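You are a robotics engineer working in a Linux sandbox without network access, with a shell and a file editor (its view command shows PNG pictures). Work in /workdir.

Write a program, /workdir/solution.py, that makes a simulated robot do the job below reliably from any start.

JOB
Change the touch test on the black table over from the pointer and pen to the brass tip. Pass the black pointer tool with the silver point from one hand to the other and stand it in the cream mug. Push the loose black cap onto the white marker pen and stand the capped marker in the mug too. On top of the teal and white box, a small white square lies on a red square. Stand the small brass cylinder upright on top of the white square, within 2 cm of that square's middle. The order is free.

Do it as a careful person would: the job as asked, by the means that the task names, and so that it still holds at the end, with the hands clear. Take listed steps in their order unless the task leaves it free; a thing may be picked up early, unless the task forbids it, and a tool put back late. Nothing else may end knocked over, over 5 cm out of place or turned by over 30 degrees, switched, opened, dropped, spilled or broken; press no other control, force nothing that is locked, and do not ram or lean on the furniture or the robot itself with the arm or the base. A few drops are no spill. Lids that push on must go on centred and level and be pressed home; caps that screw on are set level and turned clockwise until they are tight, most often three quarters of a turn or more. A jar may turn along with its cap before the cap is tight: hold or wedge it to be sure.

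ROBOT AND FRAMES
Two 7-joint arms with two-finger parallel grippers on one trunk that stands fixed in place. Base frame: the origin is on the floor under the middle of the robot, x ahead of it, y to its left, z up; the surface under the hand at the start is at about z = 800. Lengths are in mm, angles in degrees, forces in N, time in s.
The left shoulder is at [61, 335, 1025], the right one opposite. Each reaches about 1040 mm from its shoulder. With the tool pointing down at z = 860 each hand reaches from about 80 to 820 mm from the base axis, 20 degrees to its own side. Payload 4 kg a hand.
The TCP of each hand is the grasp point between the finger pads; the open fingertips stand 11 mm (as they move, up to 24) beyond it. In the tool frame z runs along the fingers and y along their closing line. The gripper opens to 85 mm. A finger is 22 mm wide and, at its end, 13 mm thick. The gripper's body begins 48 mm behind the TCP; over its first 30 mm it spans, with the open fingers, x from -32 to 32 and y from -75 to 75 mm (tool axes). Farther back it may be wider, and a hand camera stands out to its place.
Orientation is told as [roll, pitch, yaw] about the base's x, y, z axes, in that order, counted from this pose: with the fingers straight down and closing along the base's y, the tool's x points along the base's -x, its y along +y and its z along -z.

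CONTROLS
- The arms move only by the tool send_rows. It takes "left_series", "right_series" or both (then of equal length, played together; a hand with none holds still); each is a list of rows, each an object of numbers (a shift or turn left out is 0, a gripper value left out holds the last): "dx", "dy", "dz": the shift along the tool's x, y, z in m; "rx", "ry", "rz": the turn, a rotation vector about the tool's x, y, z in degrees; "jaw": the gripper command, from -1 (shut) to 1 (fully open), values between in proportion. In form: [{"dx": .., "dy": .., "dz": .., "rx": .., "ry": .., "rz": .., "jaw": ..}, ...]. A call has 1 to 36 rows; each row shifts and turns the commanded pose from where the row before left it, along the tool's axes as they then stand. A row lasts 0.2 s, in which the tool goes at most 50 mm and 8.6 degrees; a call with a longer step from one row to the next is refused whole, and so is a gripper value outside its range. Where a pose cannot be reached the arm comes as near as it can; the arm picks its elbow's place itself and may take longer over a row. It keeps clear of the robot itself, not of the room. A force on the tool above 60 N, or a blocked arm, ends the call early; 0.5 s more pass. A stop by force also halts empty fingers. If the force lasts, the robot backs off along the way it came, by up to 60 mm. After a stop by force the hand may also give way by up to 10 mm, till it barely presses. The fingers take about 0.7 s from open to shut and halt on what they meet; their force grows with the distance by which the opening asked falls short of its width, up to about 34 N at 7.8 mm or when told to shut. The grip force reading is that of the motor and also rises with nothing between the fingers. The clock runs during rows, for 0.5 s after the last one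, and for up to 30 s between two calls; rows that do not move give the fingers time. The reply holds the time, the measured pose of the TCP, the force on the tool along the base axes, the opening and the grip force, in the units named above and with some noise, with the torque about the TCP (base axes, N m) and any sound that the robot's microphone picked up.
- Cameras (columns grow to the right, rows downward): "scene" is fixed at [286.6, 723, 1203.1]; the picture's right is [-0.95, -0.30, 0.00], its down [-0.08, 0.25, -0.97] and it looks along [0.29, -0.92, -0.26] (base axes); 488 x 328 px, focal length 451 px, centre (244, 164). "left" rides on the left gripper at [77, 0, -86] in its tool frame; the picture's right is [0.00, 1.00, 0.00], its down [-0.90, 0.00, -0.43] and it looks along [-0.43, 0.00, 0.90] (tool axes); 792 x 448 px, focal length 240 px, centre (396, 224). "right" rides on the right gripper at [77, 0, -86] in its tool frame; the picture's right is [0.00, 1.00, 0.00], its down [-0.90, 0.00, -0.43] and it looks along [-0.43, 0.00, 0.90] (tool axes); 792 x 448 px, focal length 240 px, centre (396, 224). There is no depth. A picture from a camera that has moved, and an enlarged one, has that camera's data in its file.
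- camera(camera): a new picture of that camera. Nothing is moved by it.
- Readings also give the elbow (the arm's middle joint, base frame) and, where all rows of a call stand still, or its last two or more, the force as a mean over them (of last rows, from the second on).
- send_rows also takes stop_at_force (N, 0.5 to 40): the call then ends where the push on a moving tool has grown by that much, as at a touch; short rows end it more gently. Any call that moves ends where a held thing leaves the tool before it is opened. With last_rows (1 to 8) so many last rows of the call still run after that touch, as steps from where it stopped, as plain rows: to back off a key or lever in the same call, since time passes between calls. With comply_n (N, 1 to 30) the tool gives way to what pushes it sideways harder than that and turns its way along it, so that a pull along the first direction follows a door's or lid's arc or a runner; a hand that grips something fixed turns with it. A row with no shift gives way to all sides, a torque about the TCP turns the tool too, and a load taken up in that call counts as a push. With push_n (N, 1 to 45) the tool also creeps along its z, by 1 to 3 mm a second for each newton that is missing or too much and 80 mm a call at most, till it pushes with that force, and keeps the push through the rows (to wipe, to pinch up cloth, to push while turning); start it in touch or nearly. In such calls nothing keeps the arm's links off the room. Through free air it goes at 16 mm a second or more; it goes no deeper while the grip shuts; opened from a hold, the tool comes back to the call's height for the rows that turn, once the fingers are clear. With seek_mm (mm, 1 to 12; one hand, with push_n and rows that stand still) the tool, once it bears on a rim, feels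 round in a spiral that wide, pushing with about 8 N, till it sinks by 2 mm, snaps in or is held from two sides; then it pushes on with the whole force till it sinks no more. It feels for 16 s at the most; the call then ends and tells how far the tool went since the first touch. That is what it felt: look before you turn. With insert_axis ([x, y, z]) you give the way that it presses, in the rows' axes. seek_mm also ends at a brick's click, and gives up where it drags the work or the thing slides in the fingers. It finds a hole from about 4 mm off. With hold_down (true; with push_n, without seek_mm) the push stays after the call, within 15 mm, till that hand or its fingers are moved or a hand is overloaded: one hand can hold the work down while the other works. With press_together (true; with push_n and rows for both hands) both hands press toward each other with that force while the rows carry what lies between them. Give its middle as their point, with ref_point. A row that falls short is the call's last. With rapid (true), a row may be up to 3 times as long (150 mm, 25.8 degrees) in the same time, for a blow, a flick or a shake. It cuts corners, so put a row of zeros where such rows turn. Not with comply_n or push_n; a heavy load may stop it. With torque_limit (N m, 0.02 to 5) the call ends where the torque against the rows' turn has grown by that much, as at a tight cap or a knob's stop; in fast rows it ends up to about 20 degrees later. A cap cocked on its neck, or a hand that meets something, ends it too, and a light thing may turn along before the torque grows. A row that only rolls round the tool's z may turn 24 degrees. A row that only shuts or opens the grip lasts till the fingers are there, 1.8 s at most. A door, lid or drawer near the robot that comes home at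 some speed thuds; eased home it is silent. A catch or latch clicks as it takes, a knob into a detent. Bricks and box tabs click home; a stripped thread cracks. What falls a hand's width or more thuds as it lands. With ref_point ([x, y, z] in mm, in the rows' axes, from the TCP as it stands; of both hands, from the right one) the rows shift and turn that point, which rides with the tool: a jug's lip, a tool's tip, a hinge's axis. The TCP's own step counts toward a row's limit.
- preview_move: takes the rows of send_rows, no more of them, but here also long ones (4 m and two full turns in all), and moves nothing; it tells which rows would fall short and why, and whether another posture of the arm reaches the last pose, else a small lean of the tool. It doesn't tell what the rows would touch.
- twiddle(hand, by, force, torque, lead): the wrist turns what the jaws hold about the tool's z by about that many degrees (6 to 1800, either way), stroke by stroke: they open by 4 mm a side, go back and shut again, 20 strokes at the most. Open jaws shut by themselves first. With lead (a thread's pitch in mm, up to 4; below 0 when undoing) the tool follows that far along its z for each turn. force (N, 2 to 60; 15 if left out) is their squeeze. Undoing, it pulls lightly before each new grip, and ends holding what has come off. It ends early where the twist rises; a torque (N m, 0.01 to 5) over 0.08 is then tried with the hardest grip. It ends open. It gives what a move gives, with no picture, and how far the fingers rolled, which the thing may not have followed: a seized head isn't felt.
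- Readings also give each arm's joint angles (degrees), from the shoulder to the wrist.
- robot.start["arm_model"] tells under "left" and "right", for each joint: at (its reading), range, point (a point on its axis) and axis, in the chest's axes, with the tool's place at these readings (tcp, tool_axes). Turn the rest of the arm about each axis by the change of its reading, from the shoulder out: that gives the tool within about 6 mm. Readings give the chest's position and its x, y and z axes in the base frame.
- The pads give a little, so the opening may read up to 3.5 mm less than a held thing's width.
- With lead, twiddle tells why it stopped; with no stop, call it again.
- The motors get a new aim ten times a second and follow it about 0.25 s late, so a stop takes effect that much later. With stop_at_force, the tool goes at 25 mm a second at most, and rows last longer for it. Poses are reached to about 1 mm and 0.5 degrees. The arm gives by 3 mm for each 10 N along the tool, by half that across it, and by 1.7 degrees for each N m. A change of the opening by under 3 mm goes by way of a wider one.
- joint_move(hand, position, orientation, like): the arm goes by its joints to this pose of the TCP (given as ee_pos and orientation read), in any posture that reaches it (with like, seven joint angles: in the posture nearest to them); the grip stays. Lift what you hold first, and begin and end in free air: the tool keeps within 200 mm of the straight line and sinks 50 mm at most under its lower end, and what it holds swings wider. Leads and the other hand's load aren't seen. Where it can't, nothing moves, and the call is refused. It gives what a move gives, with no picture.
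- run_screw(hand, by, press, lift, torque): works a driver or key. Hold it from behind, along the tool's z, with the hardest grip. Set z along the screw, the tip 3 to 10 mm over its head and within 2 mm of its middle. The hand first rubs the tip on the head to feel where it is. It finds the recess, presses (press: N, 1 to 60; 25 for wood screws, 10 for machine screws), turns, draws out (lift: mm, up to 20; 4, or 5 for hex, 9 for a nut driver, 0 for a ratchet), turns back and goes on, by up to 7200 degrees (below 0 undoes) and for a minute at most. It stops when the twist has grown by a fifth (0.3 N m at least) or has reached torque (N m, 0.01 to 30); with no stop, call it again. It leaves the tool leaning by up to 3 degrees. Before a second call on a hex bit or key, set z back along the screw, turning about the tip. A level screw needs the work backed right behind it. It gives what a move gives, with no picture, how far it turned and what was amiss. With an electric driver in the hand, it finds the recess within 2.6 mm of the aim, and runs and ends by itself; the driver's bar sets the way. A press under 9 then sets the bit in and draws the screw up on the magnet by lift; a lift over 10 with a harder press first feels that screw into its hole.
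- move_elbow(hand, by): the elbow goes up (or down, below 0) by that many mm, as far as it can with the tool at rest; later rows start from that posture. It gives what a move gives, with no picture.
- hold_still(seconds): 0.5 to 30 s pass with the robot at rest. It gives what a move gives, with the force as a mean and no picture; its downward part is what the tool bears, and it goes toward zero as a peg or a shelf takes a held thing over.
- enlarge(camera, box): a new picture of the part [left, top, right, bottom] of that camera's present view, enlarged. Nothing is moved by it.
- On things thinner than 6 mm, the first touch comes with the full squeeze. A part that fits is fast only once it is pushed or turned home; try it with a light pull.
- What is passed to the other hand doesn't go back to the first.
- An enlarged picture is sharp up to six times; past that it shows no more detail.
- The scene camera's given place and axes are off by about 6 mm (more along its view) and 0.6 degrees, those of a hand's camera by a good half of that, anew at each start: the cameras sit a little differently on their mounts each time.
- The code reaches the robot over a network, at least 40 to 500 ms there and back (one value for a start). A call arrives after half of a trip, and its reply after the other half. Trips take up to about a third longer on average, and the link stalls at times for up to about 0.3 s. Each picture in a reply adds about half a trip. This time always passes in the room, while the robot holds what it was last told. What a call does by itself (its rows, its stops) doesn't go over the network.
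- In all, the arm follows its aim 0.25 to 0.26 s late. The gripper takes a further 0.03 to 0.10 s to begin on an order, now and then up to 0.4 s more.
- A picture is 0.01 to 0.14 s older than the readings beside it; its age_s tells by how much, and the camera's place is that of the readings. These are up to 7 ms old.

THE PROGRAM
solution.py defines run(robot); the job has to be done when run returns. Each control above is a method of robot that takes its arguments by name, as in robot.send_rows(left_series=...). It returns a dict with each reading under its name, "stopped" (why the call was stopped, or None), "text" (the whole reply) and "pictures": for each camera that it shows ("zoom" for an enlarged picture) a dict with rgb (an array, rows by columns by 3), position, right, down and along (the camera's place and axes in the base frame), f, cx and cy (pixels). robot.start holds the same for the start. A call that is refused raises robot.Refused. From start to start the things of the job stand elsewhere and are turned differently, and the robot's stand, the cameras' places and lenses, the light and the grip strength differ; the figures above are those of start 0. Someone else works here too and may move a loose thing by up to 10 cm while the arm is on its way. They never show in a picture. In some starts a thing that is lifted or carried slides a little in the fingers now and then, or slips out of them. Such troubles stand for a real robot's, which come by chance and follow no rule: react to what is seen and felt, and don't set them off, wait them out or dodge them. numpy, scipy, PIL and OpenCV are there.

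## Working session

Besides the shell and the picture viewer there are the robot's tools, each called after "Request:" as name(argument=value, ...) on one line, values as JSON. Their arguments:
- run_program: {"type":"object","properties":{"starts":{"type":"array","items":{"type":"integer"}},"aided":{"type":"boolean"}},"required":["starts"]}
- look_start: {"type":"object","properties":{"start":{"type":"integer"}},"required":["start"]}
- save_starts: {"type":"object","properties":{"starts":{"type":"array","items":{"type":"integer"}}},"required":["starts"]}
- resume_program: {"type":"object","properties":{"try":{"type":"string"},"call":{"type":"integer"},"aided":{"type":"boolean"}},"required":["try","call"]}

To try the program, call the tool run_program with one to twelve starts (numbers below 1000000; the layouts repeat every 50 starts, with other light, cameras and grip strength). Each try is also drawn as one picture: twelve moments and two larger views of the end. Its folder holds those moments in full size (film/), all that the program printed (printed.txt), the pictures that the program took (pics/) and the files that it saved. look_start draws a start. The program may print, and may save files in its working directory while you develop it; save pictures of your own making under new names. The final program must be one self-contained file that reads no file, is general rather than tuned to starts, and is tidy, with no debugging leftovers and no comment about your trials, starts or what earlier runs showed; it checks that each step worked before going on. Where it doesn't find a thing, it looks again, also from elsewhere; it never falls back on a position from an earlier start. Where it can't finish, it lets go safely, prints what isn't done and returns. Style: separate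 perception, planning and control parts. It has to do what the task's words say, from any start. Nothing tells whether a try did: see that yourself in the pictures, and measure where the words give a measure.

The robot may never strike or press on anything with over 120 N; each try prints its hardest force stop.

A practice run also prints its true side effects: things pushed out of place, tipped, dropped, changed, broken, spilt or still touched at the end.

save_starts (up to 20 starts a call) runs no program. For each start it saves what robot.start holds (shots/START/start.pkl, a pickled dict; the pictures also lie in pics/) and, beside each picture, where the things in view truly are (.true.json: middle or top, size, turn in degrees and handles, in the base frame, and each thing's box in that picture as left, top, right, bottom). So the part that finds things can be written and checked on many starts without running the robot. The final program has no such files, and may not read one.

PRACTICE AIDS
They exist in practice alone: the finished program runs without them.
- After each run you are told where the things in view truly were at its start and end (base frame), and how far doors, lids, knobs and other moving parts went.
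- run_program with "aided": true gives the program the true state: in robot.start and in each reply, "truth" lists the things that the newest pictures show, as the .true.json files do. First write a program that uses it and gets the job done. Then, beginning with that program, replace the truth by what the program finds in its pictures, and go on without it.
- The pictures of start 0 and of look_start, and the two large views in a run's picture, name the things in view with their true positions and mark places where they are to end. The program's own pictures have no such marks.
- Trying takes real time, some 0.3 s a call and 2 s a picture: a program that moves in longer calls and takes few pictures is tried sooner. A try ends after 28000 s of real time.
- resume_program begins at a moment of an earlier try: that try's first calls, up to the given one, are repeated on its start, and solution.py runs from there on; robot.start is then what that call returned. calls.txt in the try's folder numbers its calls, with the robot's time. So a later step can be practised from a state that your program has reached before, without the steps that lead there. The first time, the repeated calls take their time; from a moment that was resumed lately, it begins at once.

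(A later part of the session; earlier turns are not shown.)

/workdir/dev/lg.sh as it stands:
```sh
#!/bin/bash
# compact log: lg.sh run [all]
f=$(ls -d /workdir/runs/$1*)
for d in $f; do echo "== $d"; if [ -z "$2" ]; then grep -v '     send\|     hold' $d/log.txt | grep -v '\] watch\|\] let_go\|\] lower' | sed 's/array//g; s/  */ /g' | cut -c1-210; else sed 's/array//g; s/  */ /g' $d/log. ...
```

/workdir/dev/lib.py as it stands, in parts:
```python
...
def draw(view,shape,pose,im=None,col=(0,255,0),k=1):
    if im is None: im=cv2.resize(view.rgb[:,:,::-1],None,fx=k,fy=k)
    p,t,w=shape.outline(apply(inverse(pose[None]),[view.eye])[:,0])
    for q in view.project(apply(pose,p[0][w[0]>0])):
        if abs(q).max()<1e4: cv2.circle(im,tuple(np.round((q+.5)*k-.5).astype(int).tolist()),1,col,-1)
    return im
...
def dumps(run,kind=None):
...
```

View /workdir/dev/o.png

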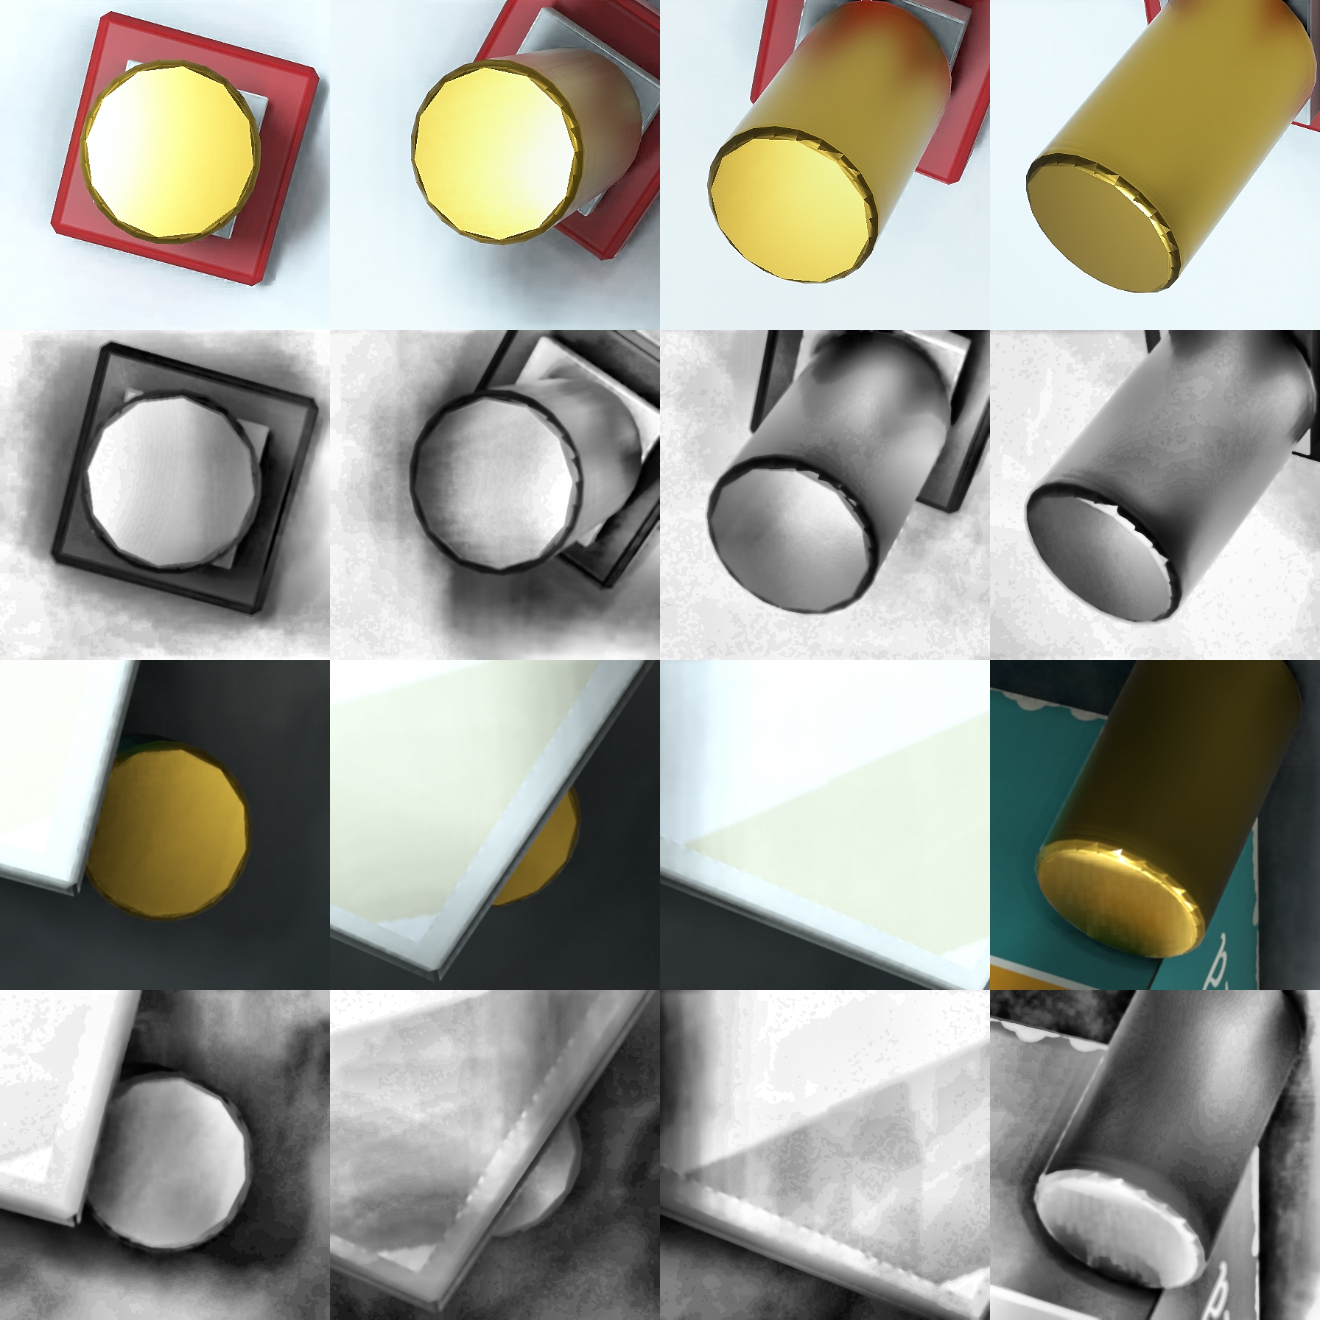

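```bash
cd /workdir/dev; cat > t1.py <<'EOF'
from lib import *
D=[d for d in dumps(sys.argv[1]) if d['kind']=='held' and d['n'] in map(int,sys.argv[2:])]
ims=[]
for d in D:
    sh=d['shape']
    for v in d['views']:
        tool=v.hands[d['holder']][0]
        im=draw(v,sh,tool@d['grip'],col=(0,0,255))
        ims.append(cv2.resize(draw(v,sh,tool@d['fit'],im),(660,373)))
cv2.imwrite('/workdir/dev/o.png',np.vstack([np.hstack(ims[i:i+2]) for i in range(0,len(ims),2)]))
EOF
python t1.py 036_start102 63 79 92; grep -n "def fit_held" -A32 ../parts/24_fit.py;  grep -n "def slide_along" -A14 ../parts/24_fit.py; cd ..; dev/lg.sh 036_start102 all | sed 's/ q \[.*de [0-9]*//' | cut -c1-165 | sed -n '/pick pointer/,/take_over/p'
```

```text
133:def fit_held(shape, grip, views, holder):
134-    """Refine the pose of a thing in a tool frame; between the pads it can slide and swivel, and little else."""
135-    lever = max(0.4 * shape.length, 35.0)
136-    free = [shift_along(X), shift_along(Z), turn_about(Y, lever)]
137-    slight = [shift_along(Y), turn_about(np.cross(Y, grip[:3, 2]), lever)]
138-    scorer = by_better_views(shape, views, tinted=False, sharp=True, holder=holder)
139-    starts = [grip] + [refine(scorer, grip, 15 * Z, free, reach, 1.5, pull=0.002 * reach)[0] for reach in (6.0, 12.0, 24.0)]
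140-    fits = [refine(scorer, start, 15 * Z, free + slight, 1.0, 0.5, 1) for start in starts]
141-    return max(fits, key=lambda fit: fit[1] - 0.002 * distance_between(fit[0], grip))
142-
143-
144-def slide_along(shape, pose, view, least):
145-    """How far along its own axis a thing lies from a pose; zero unless the view clearly shows otherwise."""
146-    slides = np.arange(-100.0, 101.0)
147-    poses = np.concatenate([shifted(pose, by * pose[:3, 1]) @ make_pose(np.outer(slides, Z)) for by in (-1, 0, 1)])
148-    scores = view_scores(shape, poses, [view], 0.7)[0].reshape(3, -1).max(0) - 0.06 * ramp(np.abs(slides), 0, 15)
149-    return slides[scores.argmax()] if scores.max() > least - 0.06 else 0.0
150-
151-
152-def brightness(view, points):
153-    return np.median(sample(view.rgb, view.project(points)).mean(-1)) + 1e-3
154-
155-
156-def disc(centre, radius, step):
157-    x, y = grid(*[np.arange(-(radius // step), radius // step + 1) * step] * 2)
158-    return (centre + np.outer(x, X) + np.outer(y, Y))[np.hypot(x, y) <= radius]
159-
160-
161-def fit_in_mug(shape, mug, views, front_down):
162-    """The best (pose, score) of a thing that stands on the mug's floor.
163-
164-    Its upper end is looked for first. Unless its black parts are much darker than the rim, it is only a shadow.
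165-    """
144:def slide_along(shape, pose, view, least):
145-    """How far along its own axis a thing lies from a pose; zero unless the view clearly shows otherwise."""
146-    slides = np.arange(-100.0, 101.0)
147-    poses = np.concatenate([shifted(pose, by * pose[:3, 1]) @ make_pose(np.outer(slides, Z)) for by in (-1, 0, 1)])
148-    scores = view_scores(shape, poses, [view], 0.7)[0].reshape(3, -1).max(0) - 0.06 * ramp(np.abs(slides), 0, 15)
149-    return slides[scores.argmax()] if scores.max() > least - 0.06 else 0.0
150-
151-
152-def brightness(view, points):
153-    return np.median(sample(view.rgb, view.project(points)).mean(-1)) + 1e-3
154-
155-
156-def disc(centre, radius, step):
157-    x, y = grid(*[np.arange(-(radius // step), radius // step + 1) * step] * 2)
158-    return (centre + np.outer(x, X) + np.outer(y, Y))[np.hypot(x, y) <= radius]
[44 82s c38] pick pointer
[44 82s c41] plan 6.4 l[844. -7. 828.] tilt 31 az -51 tw -66 85.0 o[48.5 0. 47.7] ax-120.0
[46 92s c41] send 26 l[831. 7. 896.] tilt 31 az -50 tw -66 w 85.2 0.0 F [0.4, 0.5, -0.7] 
[48 92s c42] recognise pointer True 0.66 (([849.8, -12.8, 811. ]), 68, 0) None
[49 95s c42] send 3 l[836. 1. 871.] tilt 31 az -50 tw -66 w 85.2 0.1 F [0.1, -0.5, -0.1] 
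[50 98s c42] send 12 5.0 l[844. -7. 828.] tilt 31 az -50 tw -66 w 85.2 0.1 F [-1.4, -0.8, 0.2] 
[51 100s c42] send 2 l[844. -7. 831.] tilt 31 az -50 tw -66 w 25.2 37.0 F [0.0, -0.6, 2.0] 
[53 102s c43] send 5 l[837. 1. 876.] tilt 31 az -50 tw -66 w 25.2 37.0 F [-0.3, -0.4, 0.1] 
[53 102s c43] take_over_pointer left
```

View /workdir/dev/o.png

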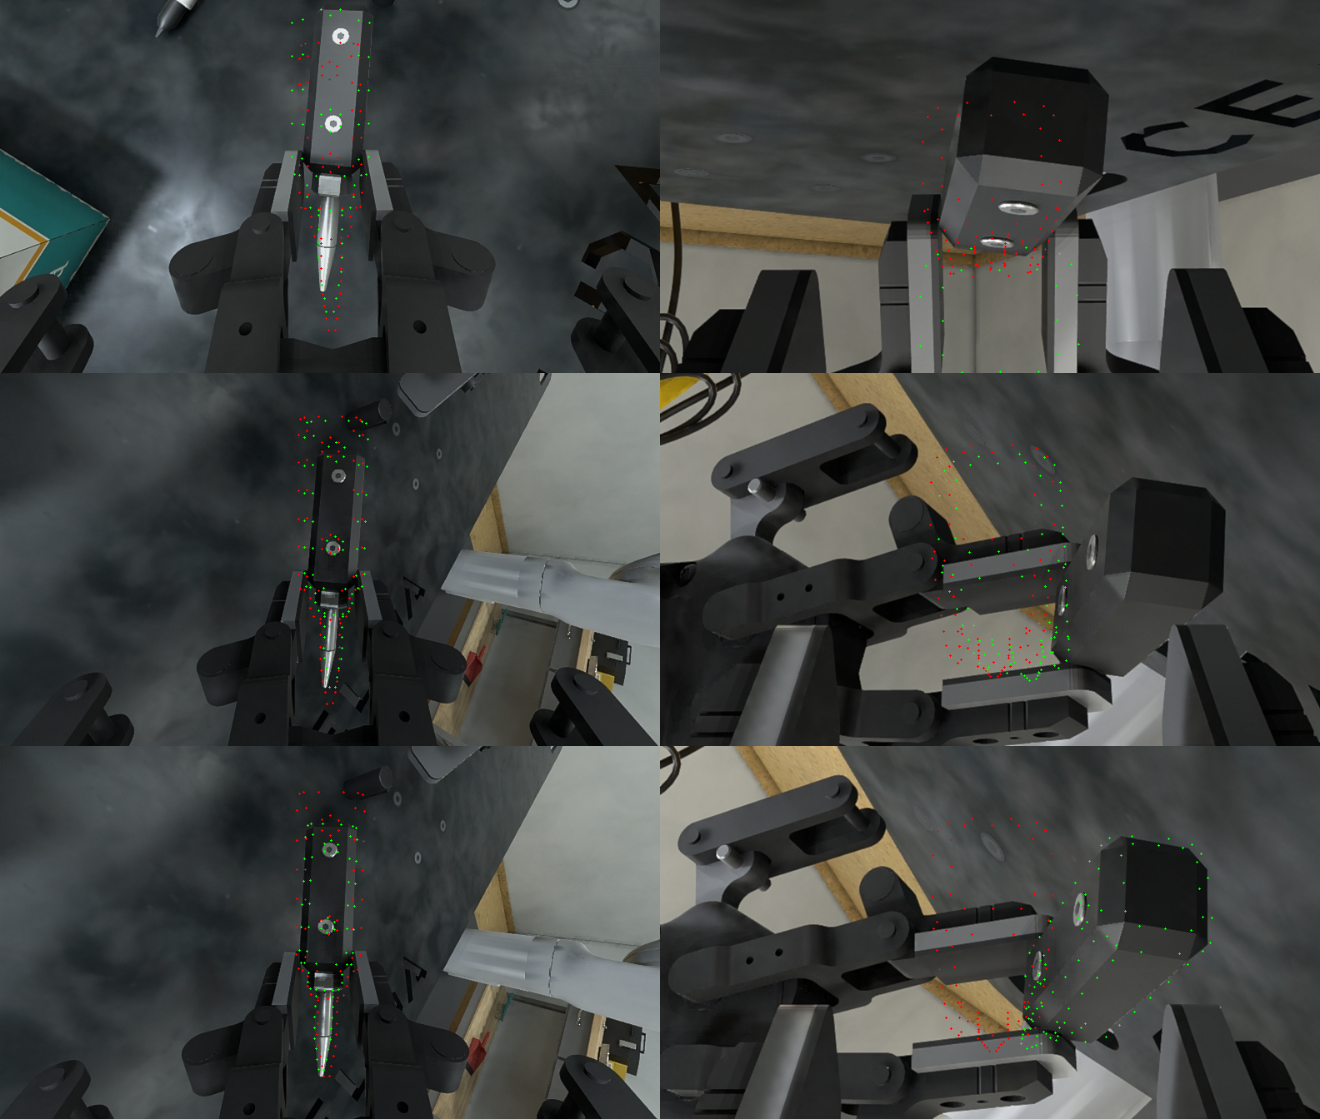

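```bash
cd /workdir; ls; wc -l parts/*.py; cat dev/build.sh; ls runs | tail -15
```

```text
dev
parts
pics
runs
shots
solution.py
start0
    21 parts/00_head.py
   125 parts/10_geometry.py
   154 parts/20_view.py
   161 parts/22_shapes.py
   266 parts/24_fit.py
   218 parts/30_space.py
   445 parts/32_plans.py
   163 parts/40_control.py
   562 parts/50_skills.py
   242 parts/60_job.py
  2357 total
#!/bin/bash
cd /workdir
if [ "$1" = final ]; then cat parts/*.py > solution.py; else cat parts/*.py dev/debug.py $1 > solution.py; fi
python3 -m pyflakes solution.py 2>/dev/null | head; python3 -c "import ast;ast.parse(open('solution.py').read())"; wc -l solution.py
035_start60
035_start62
035_start78
036_start100
036_start101
036_start102
036_start104
036_start107
036_start108
036_start109
036_start111
036_start113
036_start114
036_start115
036_start116
```

```bash
cd /workdir; cat parts/00_head.py parts/10_geometry.py parts/24_fit.py
```

```text
"""Change the touch test over from pointer and pen to the brass tip.

The brass cylinder is stood on the white square, the pointer is passed from hand to hand
and stood in the mug, and the marker is capped between the two hands and stood in the mug.

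The file has five parts: geometry, perception, planning, control and the job itself.
Lengths are in mm and angles in degrees; poses are 4 x 4 matrices in the base frame.
"""
import contextlib
import copy
import functools
import heapq
import itertools
from dataclasses import dataclass

import cv2
import numpy as np
from scipy import fft, signal
from scipy.optimize import least_squares
from scipy.spatial.transform import Rotation

# ======================================================================================
# Geometry
# ======================================================================================

HANDS = ("left", "right")
OTHER = {"left": "right", "right": "left"}
SIDE = {"left": 1.0, "right": -1.0}
X, Y, Z = np.eye(3)
TABLE_Z = 800.0
FULL_OPENING = 85.0
CAMERA_PLACE = np.array([77.0, 0.0, -86.0])  # in the tool frame
SIGHT = np.array([-0.24, 0.0, 0.97])         # a line of sight that passes well clear of the fingers
READING_AXES = np.diag([-1.0, 1.0, -1.0])    # the tool's axes at orientation [0, 0, 0]
WORKING_AXES = np.diag([1.0, -1.0, -1.0])    # fingers down, camera on the far side


def unit(v):
    v = np.asarray(v, float)
    return v / np.maximum(np.linalg.norm(v, axis=-1, keepdims=True), 1e-9)


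def heading(angle):
    """Level unit vector(s) at this angle from the base's x."""
    a = np.radians(angle)
    return np.stack([np.cos(a), np.sin(a), np.zeros_like(a)], -1)


def bearing(v):
    return np.degrees(np.arctan2(v[..., 1], v[..., 0]))


def angle_between(a, b):
    return np.degrees(np.arccos(np.clip(np.sum(unit(a) * unit(b), -1), -1.0, 1.0)))


def wrap(angle):
    return (angle + 180.0) % 360.0 - 180.0


def make_pose(position=(0.0, 0.0, 0.0), axes=np.eye(3)):
    """Pose(s) from position(s) and axes; leading dimensions are broadcast."""
    position, axes = np.asarray(position, float), np.asarray(axes, float)
    pose = np.zeros(np.broadcast_shapes(position.shape[:-1], axes.shape[:-2]) + (4, 4))
    pose[..., :3, :3], pose[..., :3, 3], pose[..., 3, 3] = axes, position, 1.0
    return pose


def rotation(vector):
    vector = np.asarray(vector, float)
    matrices = Rotation.from_rotvec(vector.reshape(-1, 3), degrees=True).as_matrix()
    return matrices.reshape(vector.shape[:-1] + (3, 3))


def turn(axis, angle):
    """Pose(s) that only turn about an axis through the origin."""
    return make_pose(axes=rotation(np.asarray(angle, float)[..., None] * axis))


def shifted(pose, by):
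    return make_pose(pose[..., :3, 3] + by, pose[..., :3, :3])


def inverse(pose):
    return np.linalg.inv(pose)


def apply(pose, points):
    """Points (m x 3) in the frame of pose(s), taken to the outer frame."""
    return np.asarray(points, float) @ np.swapaxes(pose[..., :3, :3], -1, -2) + pose[..., None, :3, 3]


def along(pose, distance):
    """The point that lies this far along a pose's z."""
    return pose[..., :3, 3] + pose[..., :3, 2] * distance


def turned_about(pose, point, vector):
    """Pose(s) turned by rotation vector(s) about a point."""
    return shifted(make_pose(axes=rotation(vector)) @ shifted(pose, -point), point)


def distance_between(a, b, lever=100.0):
    """How far poses are apart, a turn counting as the way that it moves the end of a lever."""
    turning = np.linalg.norm(a[..., :3, :3] - b[..., :3, :3], axis=(-2, -1)) / np.sqrt(2)
    return np.linalg.norm(a[..., :3, 3] - b[..., :3, 3], axis=-1) + lever * turning


def grid(*values):
    """All combinations of the given values, one flat array for each."""
    return [g.ravel() for g in np.meshgrid(*[np.asarray(v, float) for v in values], indexing="ij")]


def swing(direction):
    """Rotation vector of the shortest turn from straight down to this direction."""
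    return unit(np.cross(-Z, direction)) * angle_between(-Z, direction)[..., None]


def tool_pose(position, tilt, azimuth, twist):
    """Tool leaning by tilt so that it points toward azimuth, its camera toward twist."""
    lean = rotation(np.asarray(tilt, float)[..., None] * np.cross(heading(azimuth), Z))
    return make_pose(position, lean @ rotation(np.asarray(twist, float)[..., None] * Z) @ WORKING_AXES)


def fingertip(opening):
    """How far the fingertips stand beyond the TCP; they swing on a parallel linkage."""
    return np.sqrt(57.15 ** 2 - (opening / 2 - 6.2) ** 2) - 33.15


def hand_boxes(opening):
    """The hand as boxes (lowest corner, highest corner) in its tool frame, fingers first."""
    tip, half = fingertip(opening), opening / 2
    wide = max(64.0, half + 33)
    one_side = [((-11, half, tip - 38), (11, half + 13, tip)),
                ((-15, half, tip - 56), (15, half + 30, tip - 33)),
                ((-20, min(half, 8), -100), (20, wide, tip - 54))]
    boxes = []
    for low, high in one_side:
        boxes += [(low, high), ((low[0], -high[1], low[2]), (high[0], -low[1], high[2]))]
    return np.array(boxes + [((-32, -40, -80), (32, 40, -48)), ((-42, -45, -150), (42, 45, -80))], float)


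def box_corners(low, high):
    return np.array(list(itertools.product(*zip(low, high))), float)


# --- fitting shapes to pictures --------------------------------------------------------

def edge_field(rgb, sharp):
    """Edge direction (as cosine and sine of twice its angle) times a saturating strength; sharp leaves out soft shading."""
    image = blur(np.sqrt(rgb.astype(np.float32) + 15), 0.8)
    image -= sharp * blur(image, 3.0)
    grey = image.mean(-1, keepdims=True)
    image = np.concatenate([grey, 0.35 * (image - grey)], -1)
    gx, gy = cv2.Sobel(image, cv2.CV_32F, 1, 0) / 8, cv2.Sobel(image, cv2.CV_32F, 0, 1) / 8
    xx, yy, xy = (gx * gx).sum(-1), (gy * gy).sum(-1), (gx * gy).sum(-1)
    strength = np.sqrt(xx + yy) + 1e-6
    usual = np.median(strength[rgb.any(-1)]) if rgb.any() else 0.0
    floor = 0.7 * blur(strength, 4.0) + 1.2 * usual + 0.005
    return np.stack([xx - yy, 2 * xy], -1) / (strength * (strength + floor))[..., None]


def doubled(du, dv):
    """Cosine and sine of twice the angle of the normal to the direction (du, dv)."""
    return np.stack([dv * dv - du * du, -2 * du * dv], -1) / (du * du + dv * dv + 1e-12)[..., None]


def tint_of(name, rgb):
    return TINTS[name](*np.moveaxis(rgb.astype(np.float32), -1, 0))


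def view_score(shape, poses, view, grain, tinted=True, sharp=False, evenly=False):
    """How well one view shows the shape at each pose, from 0 to about 1.

    With sharp, soft shading does not count; with evenly, one half of the outline does not make up for the other.
    """
    eyes = apply(inverse(poses), [view.eye])
    own, tangents, weights = shape.outline(eyes[:, 0])
    weights = weights * np.linalg.norm(np.cross(tangents, unit(own - eyes)), axis=-1)
    points = apply(poses, own)
    pixels = view.project(points)
    steps = view.project(points + 0.5 * tangents @ np.swapaxes(poses[:, :3, :3], 1, 2)) - pixels
    level = int(np.clip(np.round(np.log2(grain / view.pixel_size(points[:, 0].mean(0)))), 0, 4))
    fits = np.sum(sample(view.edges(level, sharp), pixels / 2 ** level) * doubled(steps[..., 0], steps[..., 1]), -1)
    shown = weights * view.shows(points)

    def mean_fit(part):
        return np.sum(part * shown * fits, -1) / np.maximum(np.sum(part * shown, -1), 0.6 * np.sum(part * weights, -1) + 1e-6)

    score = mean_fit(1.0)
    if evenly:
        across = np.cross(eyes, Z)
        halves = [np.sum((own - shape.length / 2 * Z) * way, -1) > 0 for way in (across, np.cross(eyes, across))]
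        score = 0.4 * score + 0.6 * np.min([mean_fit(part) for half in halves for part in (half, ~half)], 0)
    for name, spots in shape.tints.items() if tinted else ():
        spots = apply(poses, spots)
        clear = view.shows(spots)
        match = np.sum(clear * tint_of(name, sample(view.rgb, view.project(spots))), -1)
        score = score * (0.3 + 0.7 * (match + 0.1) / (clear.sum(-1) + 0.1))
    return score


def view_scores(shape, poses, views, grain, holder=None, **options):
    """Scores by view and pose; with a holder the poses are meant in that hand's tool frame."""
    parts = np.array_split(poses, 1 + len(poses) * len(shape.points) // 40000)
    return np.array([np.concatenate([view_score(shape, view.hands[holder][0] @ part if holder else part, view, grain, **options)
                                     for part in parts]) for view in views])


def by_better_views(shape, views, **options):
    """A scorer of poses that passes over the worse half of many views, in which the thing may be hidden."""
    def score(poses, grain):
        scores = np.sort(view_scores(shape, poses, views, grain, **options), 0)
        return scores[-max(2, (len(views) + 1) // 2):].mean(0)
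    return score


def by_all_views(shape, views, **options):
    """A scorer of poses for which a chance likeness in one view counts for little."""
    def score(poses, grain):
        scores = view_scores(shape, poses, views, grain, **options)
        return (scores.mean(0) + scores.min(0)) / 2
    return score


def refine(scorer, pose, pivot, motions, reach, finest, count=3, pull=0.0):
    """The best (pose, score) within reach of a pose, searched from coarse to fine.

    Each row of motions is a shift and a turn about the pivot for one mm of one freedom. The first
    grid has count steps each way; pull is the score that is given up for straying as far as the reach.
    """
    motions = np.array(motions, float)
    centres = np.zeros((1, len(motions)))
    step = reach / count
    while True:
        offsets = np.stack(grid(*[np.arange(-count, count + 1.0) * step] * len(motions)), -1)
        trials = np.unique((centres[:, None] + offsets).reshape(-1, len(motions)).round(3), axis=0)
        poses = shifted(turned_about(pose, pivot, trials @ motions[:, 3:]), trials @ motions[:, :3])
        scores = scorer(poses, max(0.6 * step, finest))
        order = np.argsort(pull * np.linalg.norm(trials, axis=1) / reach - scores)
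        if step <= finest:
            return poses[order[0]], float(scores[order[0]])
        centres, step, count = trials[order[:4]], step / 2, 1


def shift_along(axis):
    return [*axis, 0, 0, 0]


def turn_about(axis, lever):
    return [0, 0, 0, *np.degrees(axis / lever)]


def best_fit(fits):
    return max(fits, key=lambda fit: fit[1], default=(None, 0.0))


def views_of(shape, pose, views, most=6):
    """The views that show a thing best."""
    points = apply(pose, shape.points)
    shares = [view.shows(points).mean() for view in views]
    showing = [view for view, share in zip(views, shares) if share > max(0.4, 0.65 * max(shares))]
    return sorted(showing, key=lambda view: view.pixel_size(points[0]))[:most]


def fit_resting(shape, pose, views, reach=6.0, finest=0.5):
    """Refine the pose of a thing that rests on a level support."""
    views = views_of(shape, pose, views)
    if not views:
        return pose, 0.0
    motions = [shift_along(X), shift_along(Y)]
    if shape.length == 0 or abs(pose[2, 2]) < 0.9:
        motions.append(turn_about(Z, max(shape.length / 2, shape.radius)))
    faint = shape is CAP    # it is as dark as the table, and its highlights mislead a coarse search
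    scorer = by_better_views(shape, views, sharp=faint, evenly=faint)
    return refine(scorer, pose, shape.middle(pose), motions, reach, finest, int(np.ceil(reach)) if faint else 3)


def fit_held(shape, grip, views, holder):
    """Refine the pose of a thing in a tool frame; between the pads it can slide and swivel, and little else."""
    lever = max(0.4 * shape.length, 35.0)
    free = [shift_along(X), shift_along(Z), turn_about(Y, lever)]
    slight = [shift_along(Y), turn_about(np.cross(Y, grip[:3, 2]), lever)]
    scorer = by_better_views(shape, views, tinted=False, sharp=True, holder=holder)
    starts = [grip] + [refine(scorer, grip, 15 * Z, free, reach, 1.5, pull=0.002 * reach)[0] for reach in (6.0, 12.0, 24.0)]
    fits = [refine(scorer, start, 15 * Z, free + slight, 1.0, 0.5, 1) for start in starts]
    return max(fits, key=lambda fit: fit[1] - 0.002 * distance_between(fit[0], grip))


def slide_along(shape, pose, view, least):
    """How far along its own axis a thing lies from a pose; zero unless the view clearly shows otherwise."""
    slides = np.arange(-100.0, 101.0)
    poses = np.concatenate([shifted(pose, by * pose[:3, 1]) @ make_pose(np.outer(slides, Z)) for by in (-1, 0, 1)])
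    scores = view_scores(shape, poses, [view], 0.7)[0].reshape(3, -1).max(0) - 0.06 * ramp(np.abs(slides), 0, 15)
    return slides[scores.argmax()] if scores.max() > least - 0.06 else 0.0


def brightness(view, points):
    return np.median(sample(view.rgb, view.project(points)).mean(-1)) + 1e-3


def disc(centre, radius, step):
    x, y = grid(*[np.arange(-(radius // step), radius // step + 1) * step] * 2)
    return (centre + np.outer(x, X) + np.outer(y, Y))[np.hypot(x, y) <= radius]


def fit_in_mug(shape, mug, views, front_down):
    """The best (pose, score) of a thing that stands on the mug's floor.

    Its upper end is looked for first. Unless its black parts are much darker than the rim, it is only a shadow.
    """
    feet, crossings = disc(along(mug, MUG_DEPTH), MUG_BORE - 3, 10), disc(mug[:3, 3], MUG_BORE - shape.radius + 1, 1.5)
    down = unit(feet[:, None] - crossings)
    poses = make_pose(feet[:, None] - shape.length * down, rotation(swing(down)) @ WORKING_AXES).reshape(-1, 4, 4)
    poses = np.concatenate([poses @ turn(Z, roll) for roll in ((0, 22, 45, 68) if shape is POINTER else (0,))])
    poses, top = (poses, 0.0) if front_down else (poses @ shape.reversal, shape.length)
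    upper_end = by_all_views(shape.part(top - 26, top + 26), views, tinted=False)
    poses = poses[np.argsort(-upper_end(poses, 1.0))[:300]]
    whole, fits = by_all_views(shape, views), []
    for pose in poses[np.argsort(-whole(poses, 1.0))[:4]]:
        motions = [shift_along(X), shift_along(Y), turn_about(X, 50), turn_about(Y, 50), turn_about(pose[:3, 2], 8)]
        fits.append(refine(whole, pose, along(pose, top), motions, 2.0, 0.5, 1))
    pose, score = best_fit(fits)
    black = np.array([spot for spot in apply(pose, shape.tints["dark"]) if spot[2] > mug[2, 3] - 15] or [along(pose, top)])
    shade = min(brightness(view, black) / brightness(view, apply(mug, MUG.tints["white"])) for view in views)
    return pose, score * ramp(shade, 0.55, 0.35)


def propose(shape, rest, views, area, support, count):
    """Likely poses of a resting thing, by matching its top view to level maps of the views."""
    step = 1.0 if shape is CAP and rest.period else 2.0
    count = round(count * 2 / step)
    margin = max(shape.length / 2 if rest.period else 0, shape.radius) + 3 * step
    half = int(margin / step)
    points = level_grid(np.add(area, np.array([-1, 1, -1, 1]) * half * step), support + rest.level, step)
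    maps, cover = 0.0, 0.0
    for view in views:
        shrink = int(np.clip(np.log2(step / view.pixel_size(points.mean((0, 1)))), 0, 2))
        rgb = sample(blur(view.rgb, 0.5 * 2 ** shrink), view.project(points))
        seen = cv2.erode(view.shows(points).astype(np.float32), np.ones((3, 3), np.uint8))[..., None]
        maps = maps + seen * np.dstack([edge_field(rgb, step < 2)] + [tint_of(name, rgb) for name in shape.tints])
        cover = cover + seen
    size = [fft.next_fast_len(n, real=True) for n in points.shape[:2]]
    spectra = fft.rfft2(np.moveaxis(blur((maps / (cover + 0.5)).astype(np.float32), 0.6), -1, 0), size)

    def respond(channel, spots, weights):
        kernel = np.zeros((2 * half + 1, 2 * half + 1), np.float32)
        np.add.at(kernel, tuple(half - np.round(spots[:, :2] / step).astype(int).T), weights)
        return fft.irfft2(spectra[channel] * fft.rfft2(kernel, size), size)[2 * half:len(points), 2 * half:len(points[0])]

    spots, tangents, weights = (a[0] for a in shape.outline(apply(inverse(rest.pose), [1000 * Z])))
    yaws = np.arange(0, rest.period, np.degrees(3 * step / margin)) if rest.period else [0.0]
    responses = []
    for yaw in yaws:
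        pose = turn(Z, yaw) @ rest.pose
        direction = tangents @ pose[:3, :3].T
        wanted = doubled(direction[:, 1], direction[:, 0]) * (weights / weights.sum())[:, None]
        response = sum(respond(k, apply(pose, spots), wanted[:, k]) for k in (0, 1))
        for k, tinted in enumerate(shape.tints.values()):
            response = response * (0.1 + respond(2 + k, apply(pose, tinted), 1 / len(tinted)))
        responses.append(response)
    best, best_yaw = np.max(responses, 0).astype(np.float32), np.argmax(responses, 0)
    poses = []
    for _ in range(count):
        i, j = np.unravel_index(best.argmax(), best.shape)
        place = points[i + half, j + half] - rest.level * Z
        poses.append(make_pose(place) @ turn(Z, yaws[best_yaw[i, j]]) @ rest.pose)
        cv2.circle(best, (int(j), int(i)), int(max(12, shape.length / 5) / step), -1.0, -1)
    return poses


def search(shape, views, area, support=TABLE_Z, count=8):
    """Candidates (pose, score) for a thing that rests in any of its ways within an area."""
    return [fit_resting(shape, pose, views, finest=1.0)
            for rest in shape.rests for pose in propose(shape, rest, views, area, support, count)]


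def around(point, reach):
    return point[0] - reach, point[0] + reach, point[1] - reach, point[1] + reach


def way_round(shape, pose, before):
    """The likelier pose of a thing whose ends look alike: it keeps its direction or topples away from its foot."""
    if before is None:
        return pose
    ahead = along(before, 200) - shape.middle(pose)
    return pose if pose[:3, 2] @ ahead > 0 else pose @ shape.reversal


def shows_mouth(cap, view):
    """Whether the cap's front end is a dark hollow within a lighter rim."""
    def circles(*radii):
        return apply(cap, np.vstack([radius * heading(np.arange(0, 360, 15)) for radius in radii]) + CAP.length * Z)

    return brightness(view, circles(1.5, 3.0, 4.5)) < 0.7 * brightness(view, circles(7.3, 7.9))


def handle_bearing(mug, views):
    """The direction in which the mug's handle stands out."""
    bearings = np.arange(0, 360, 5.0)
    arch = [(52, 78), (62, 75), (69, 66), (72, 52), (66, 36)]
    foot = along(mug, MUG.length)
    points = np.stack([foot + r * heading(bearings) + z * Z for r, z in arch], 1)
    votes, cover = 0.0, 1.0
    for view in views:
        seen = view.shows(points)
        votes = votes + np.sum(seen * (1 - tint_of("white", sample(view.rgb, view.project(points)))), -1)
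        cover = cover + seen.sum(-1)
    darkness = (votes + 0.5) / cover
    return bearings[np.argmin(darkness + 0.5 * (np.roll(darkness, 1) + np.roll(darkness, -1)))]
```

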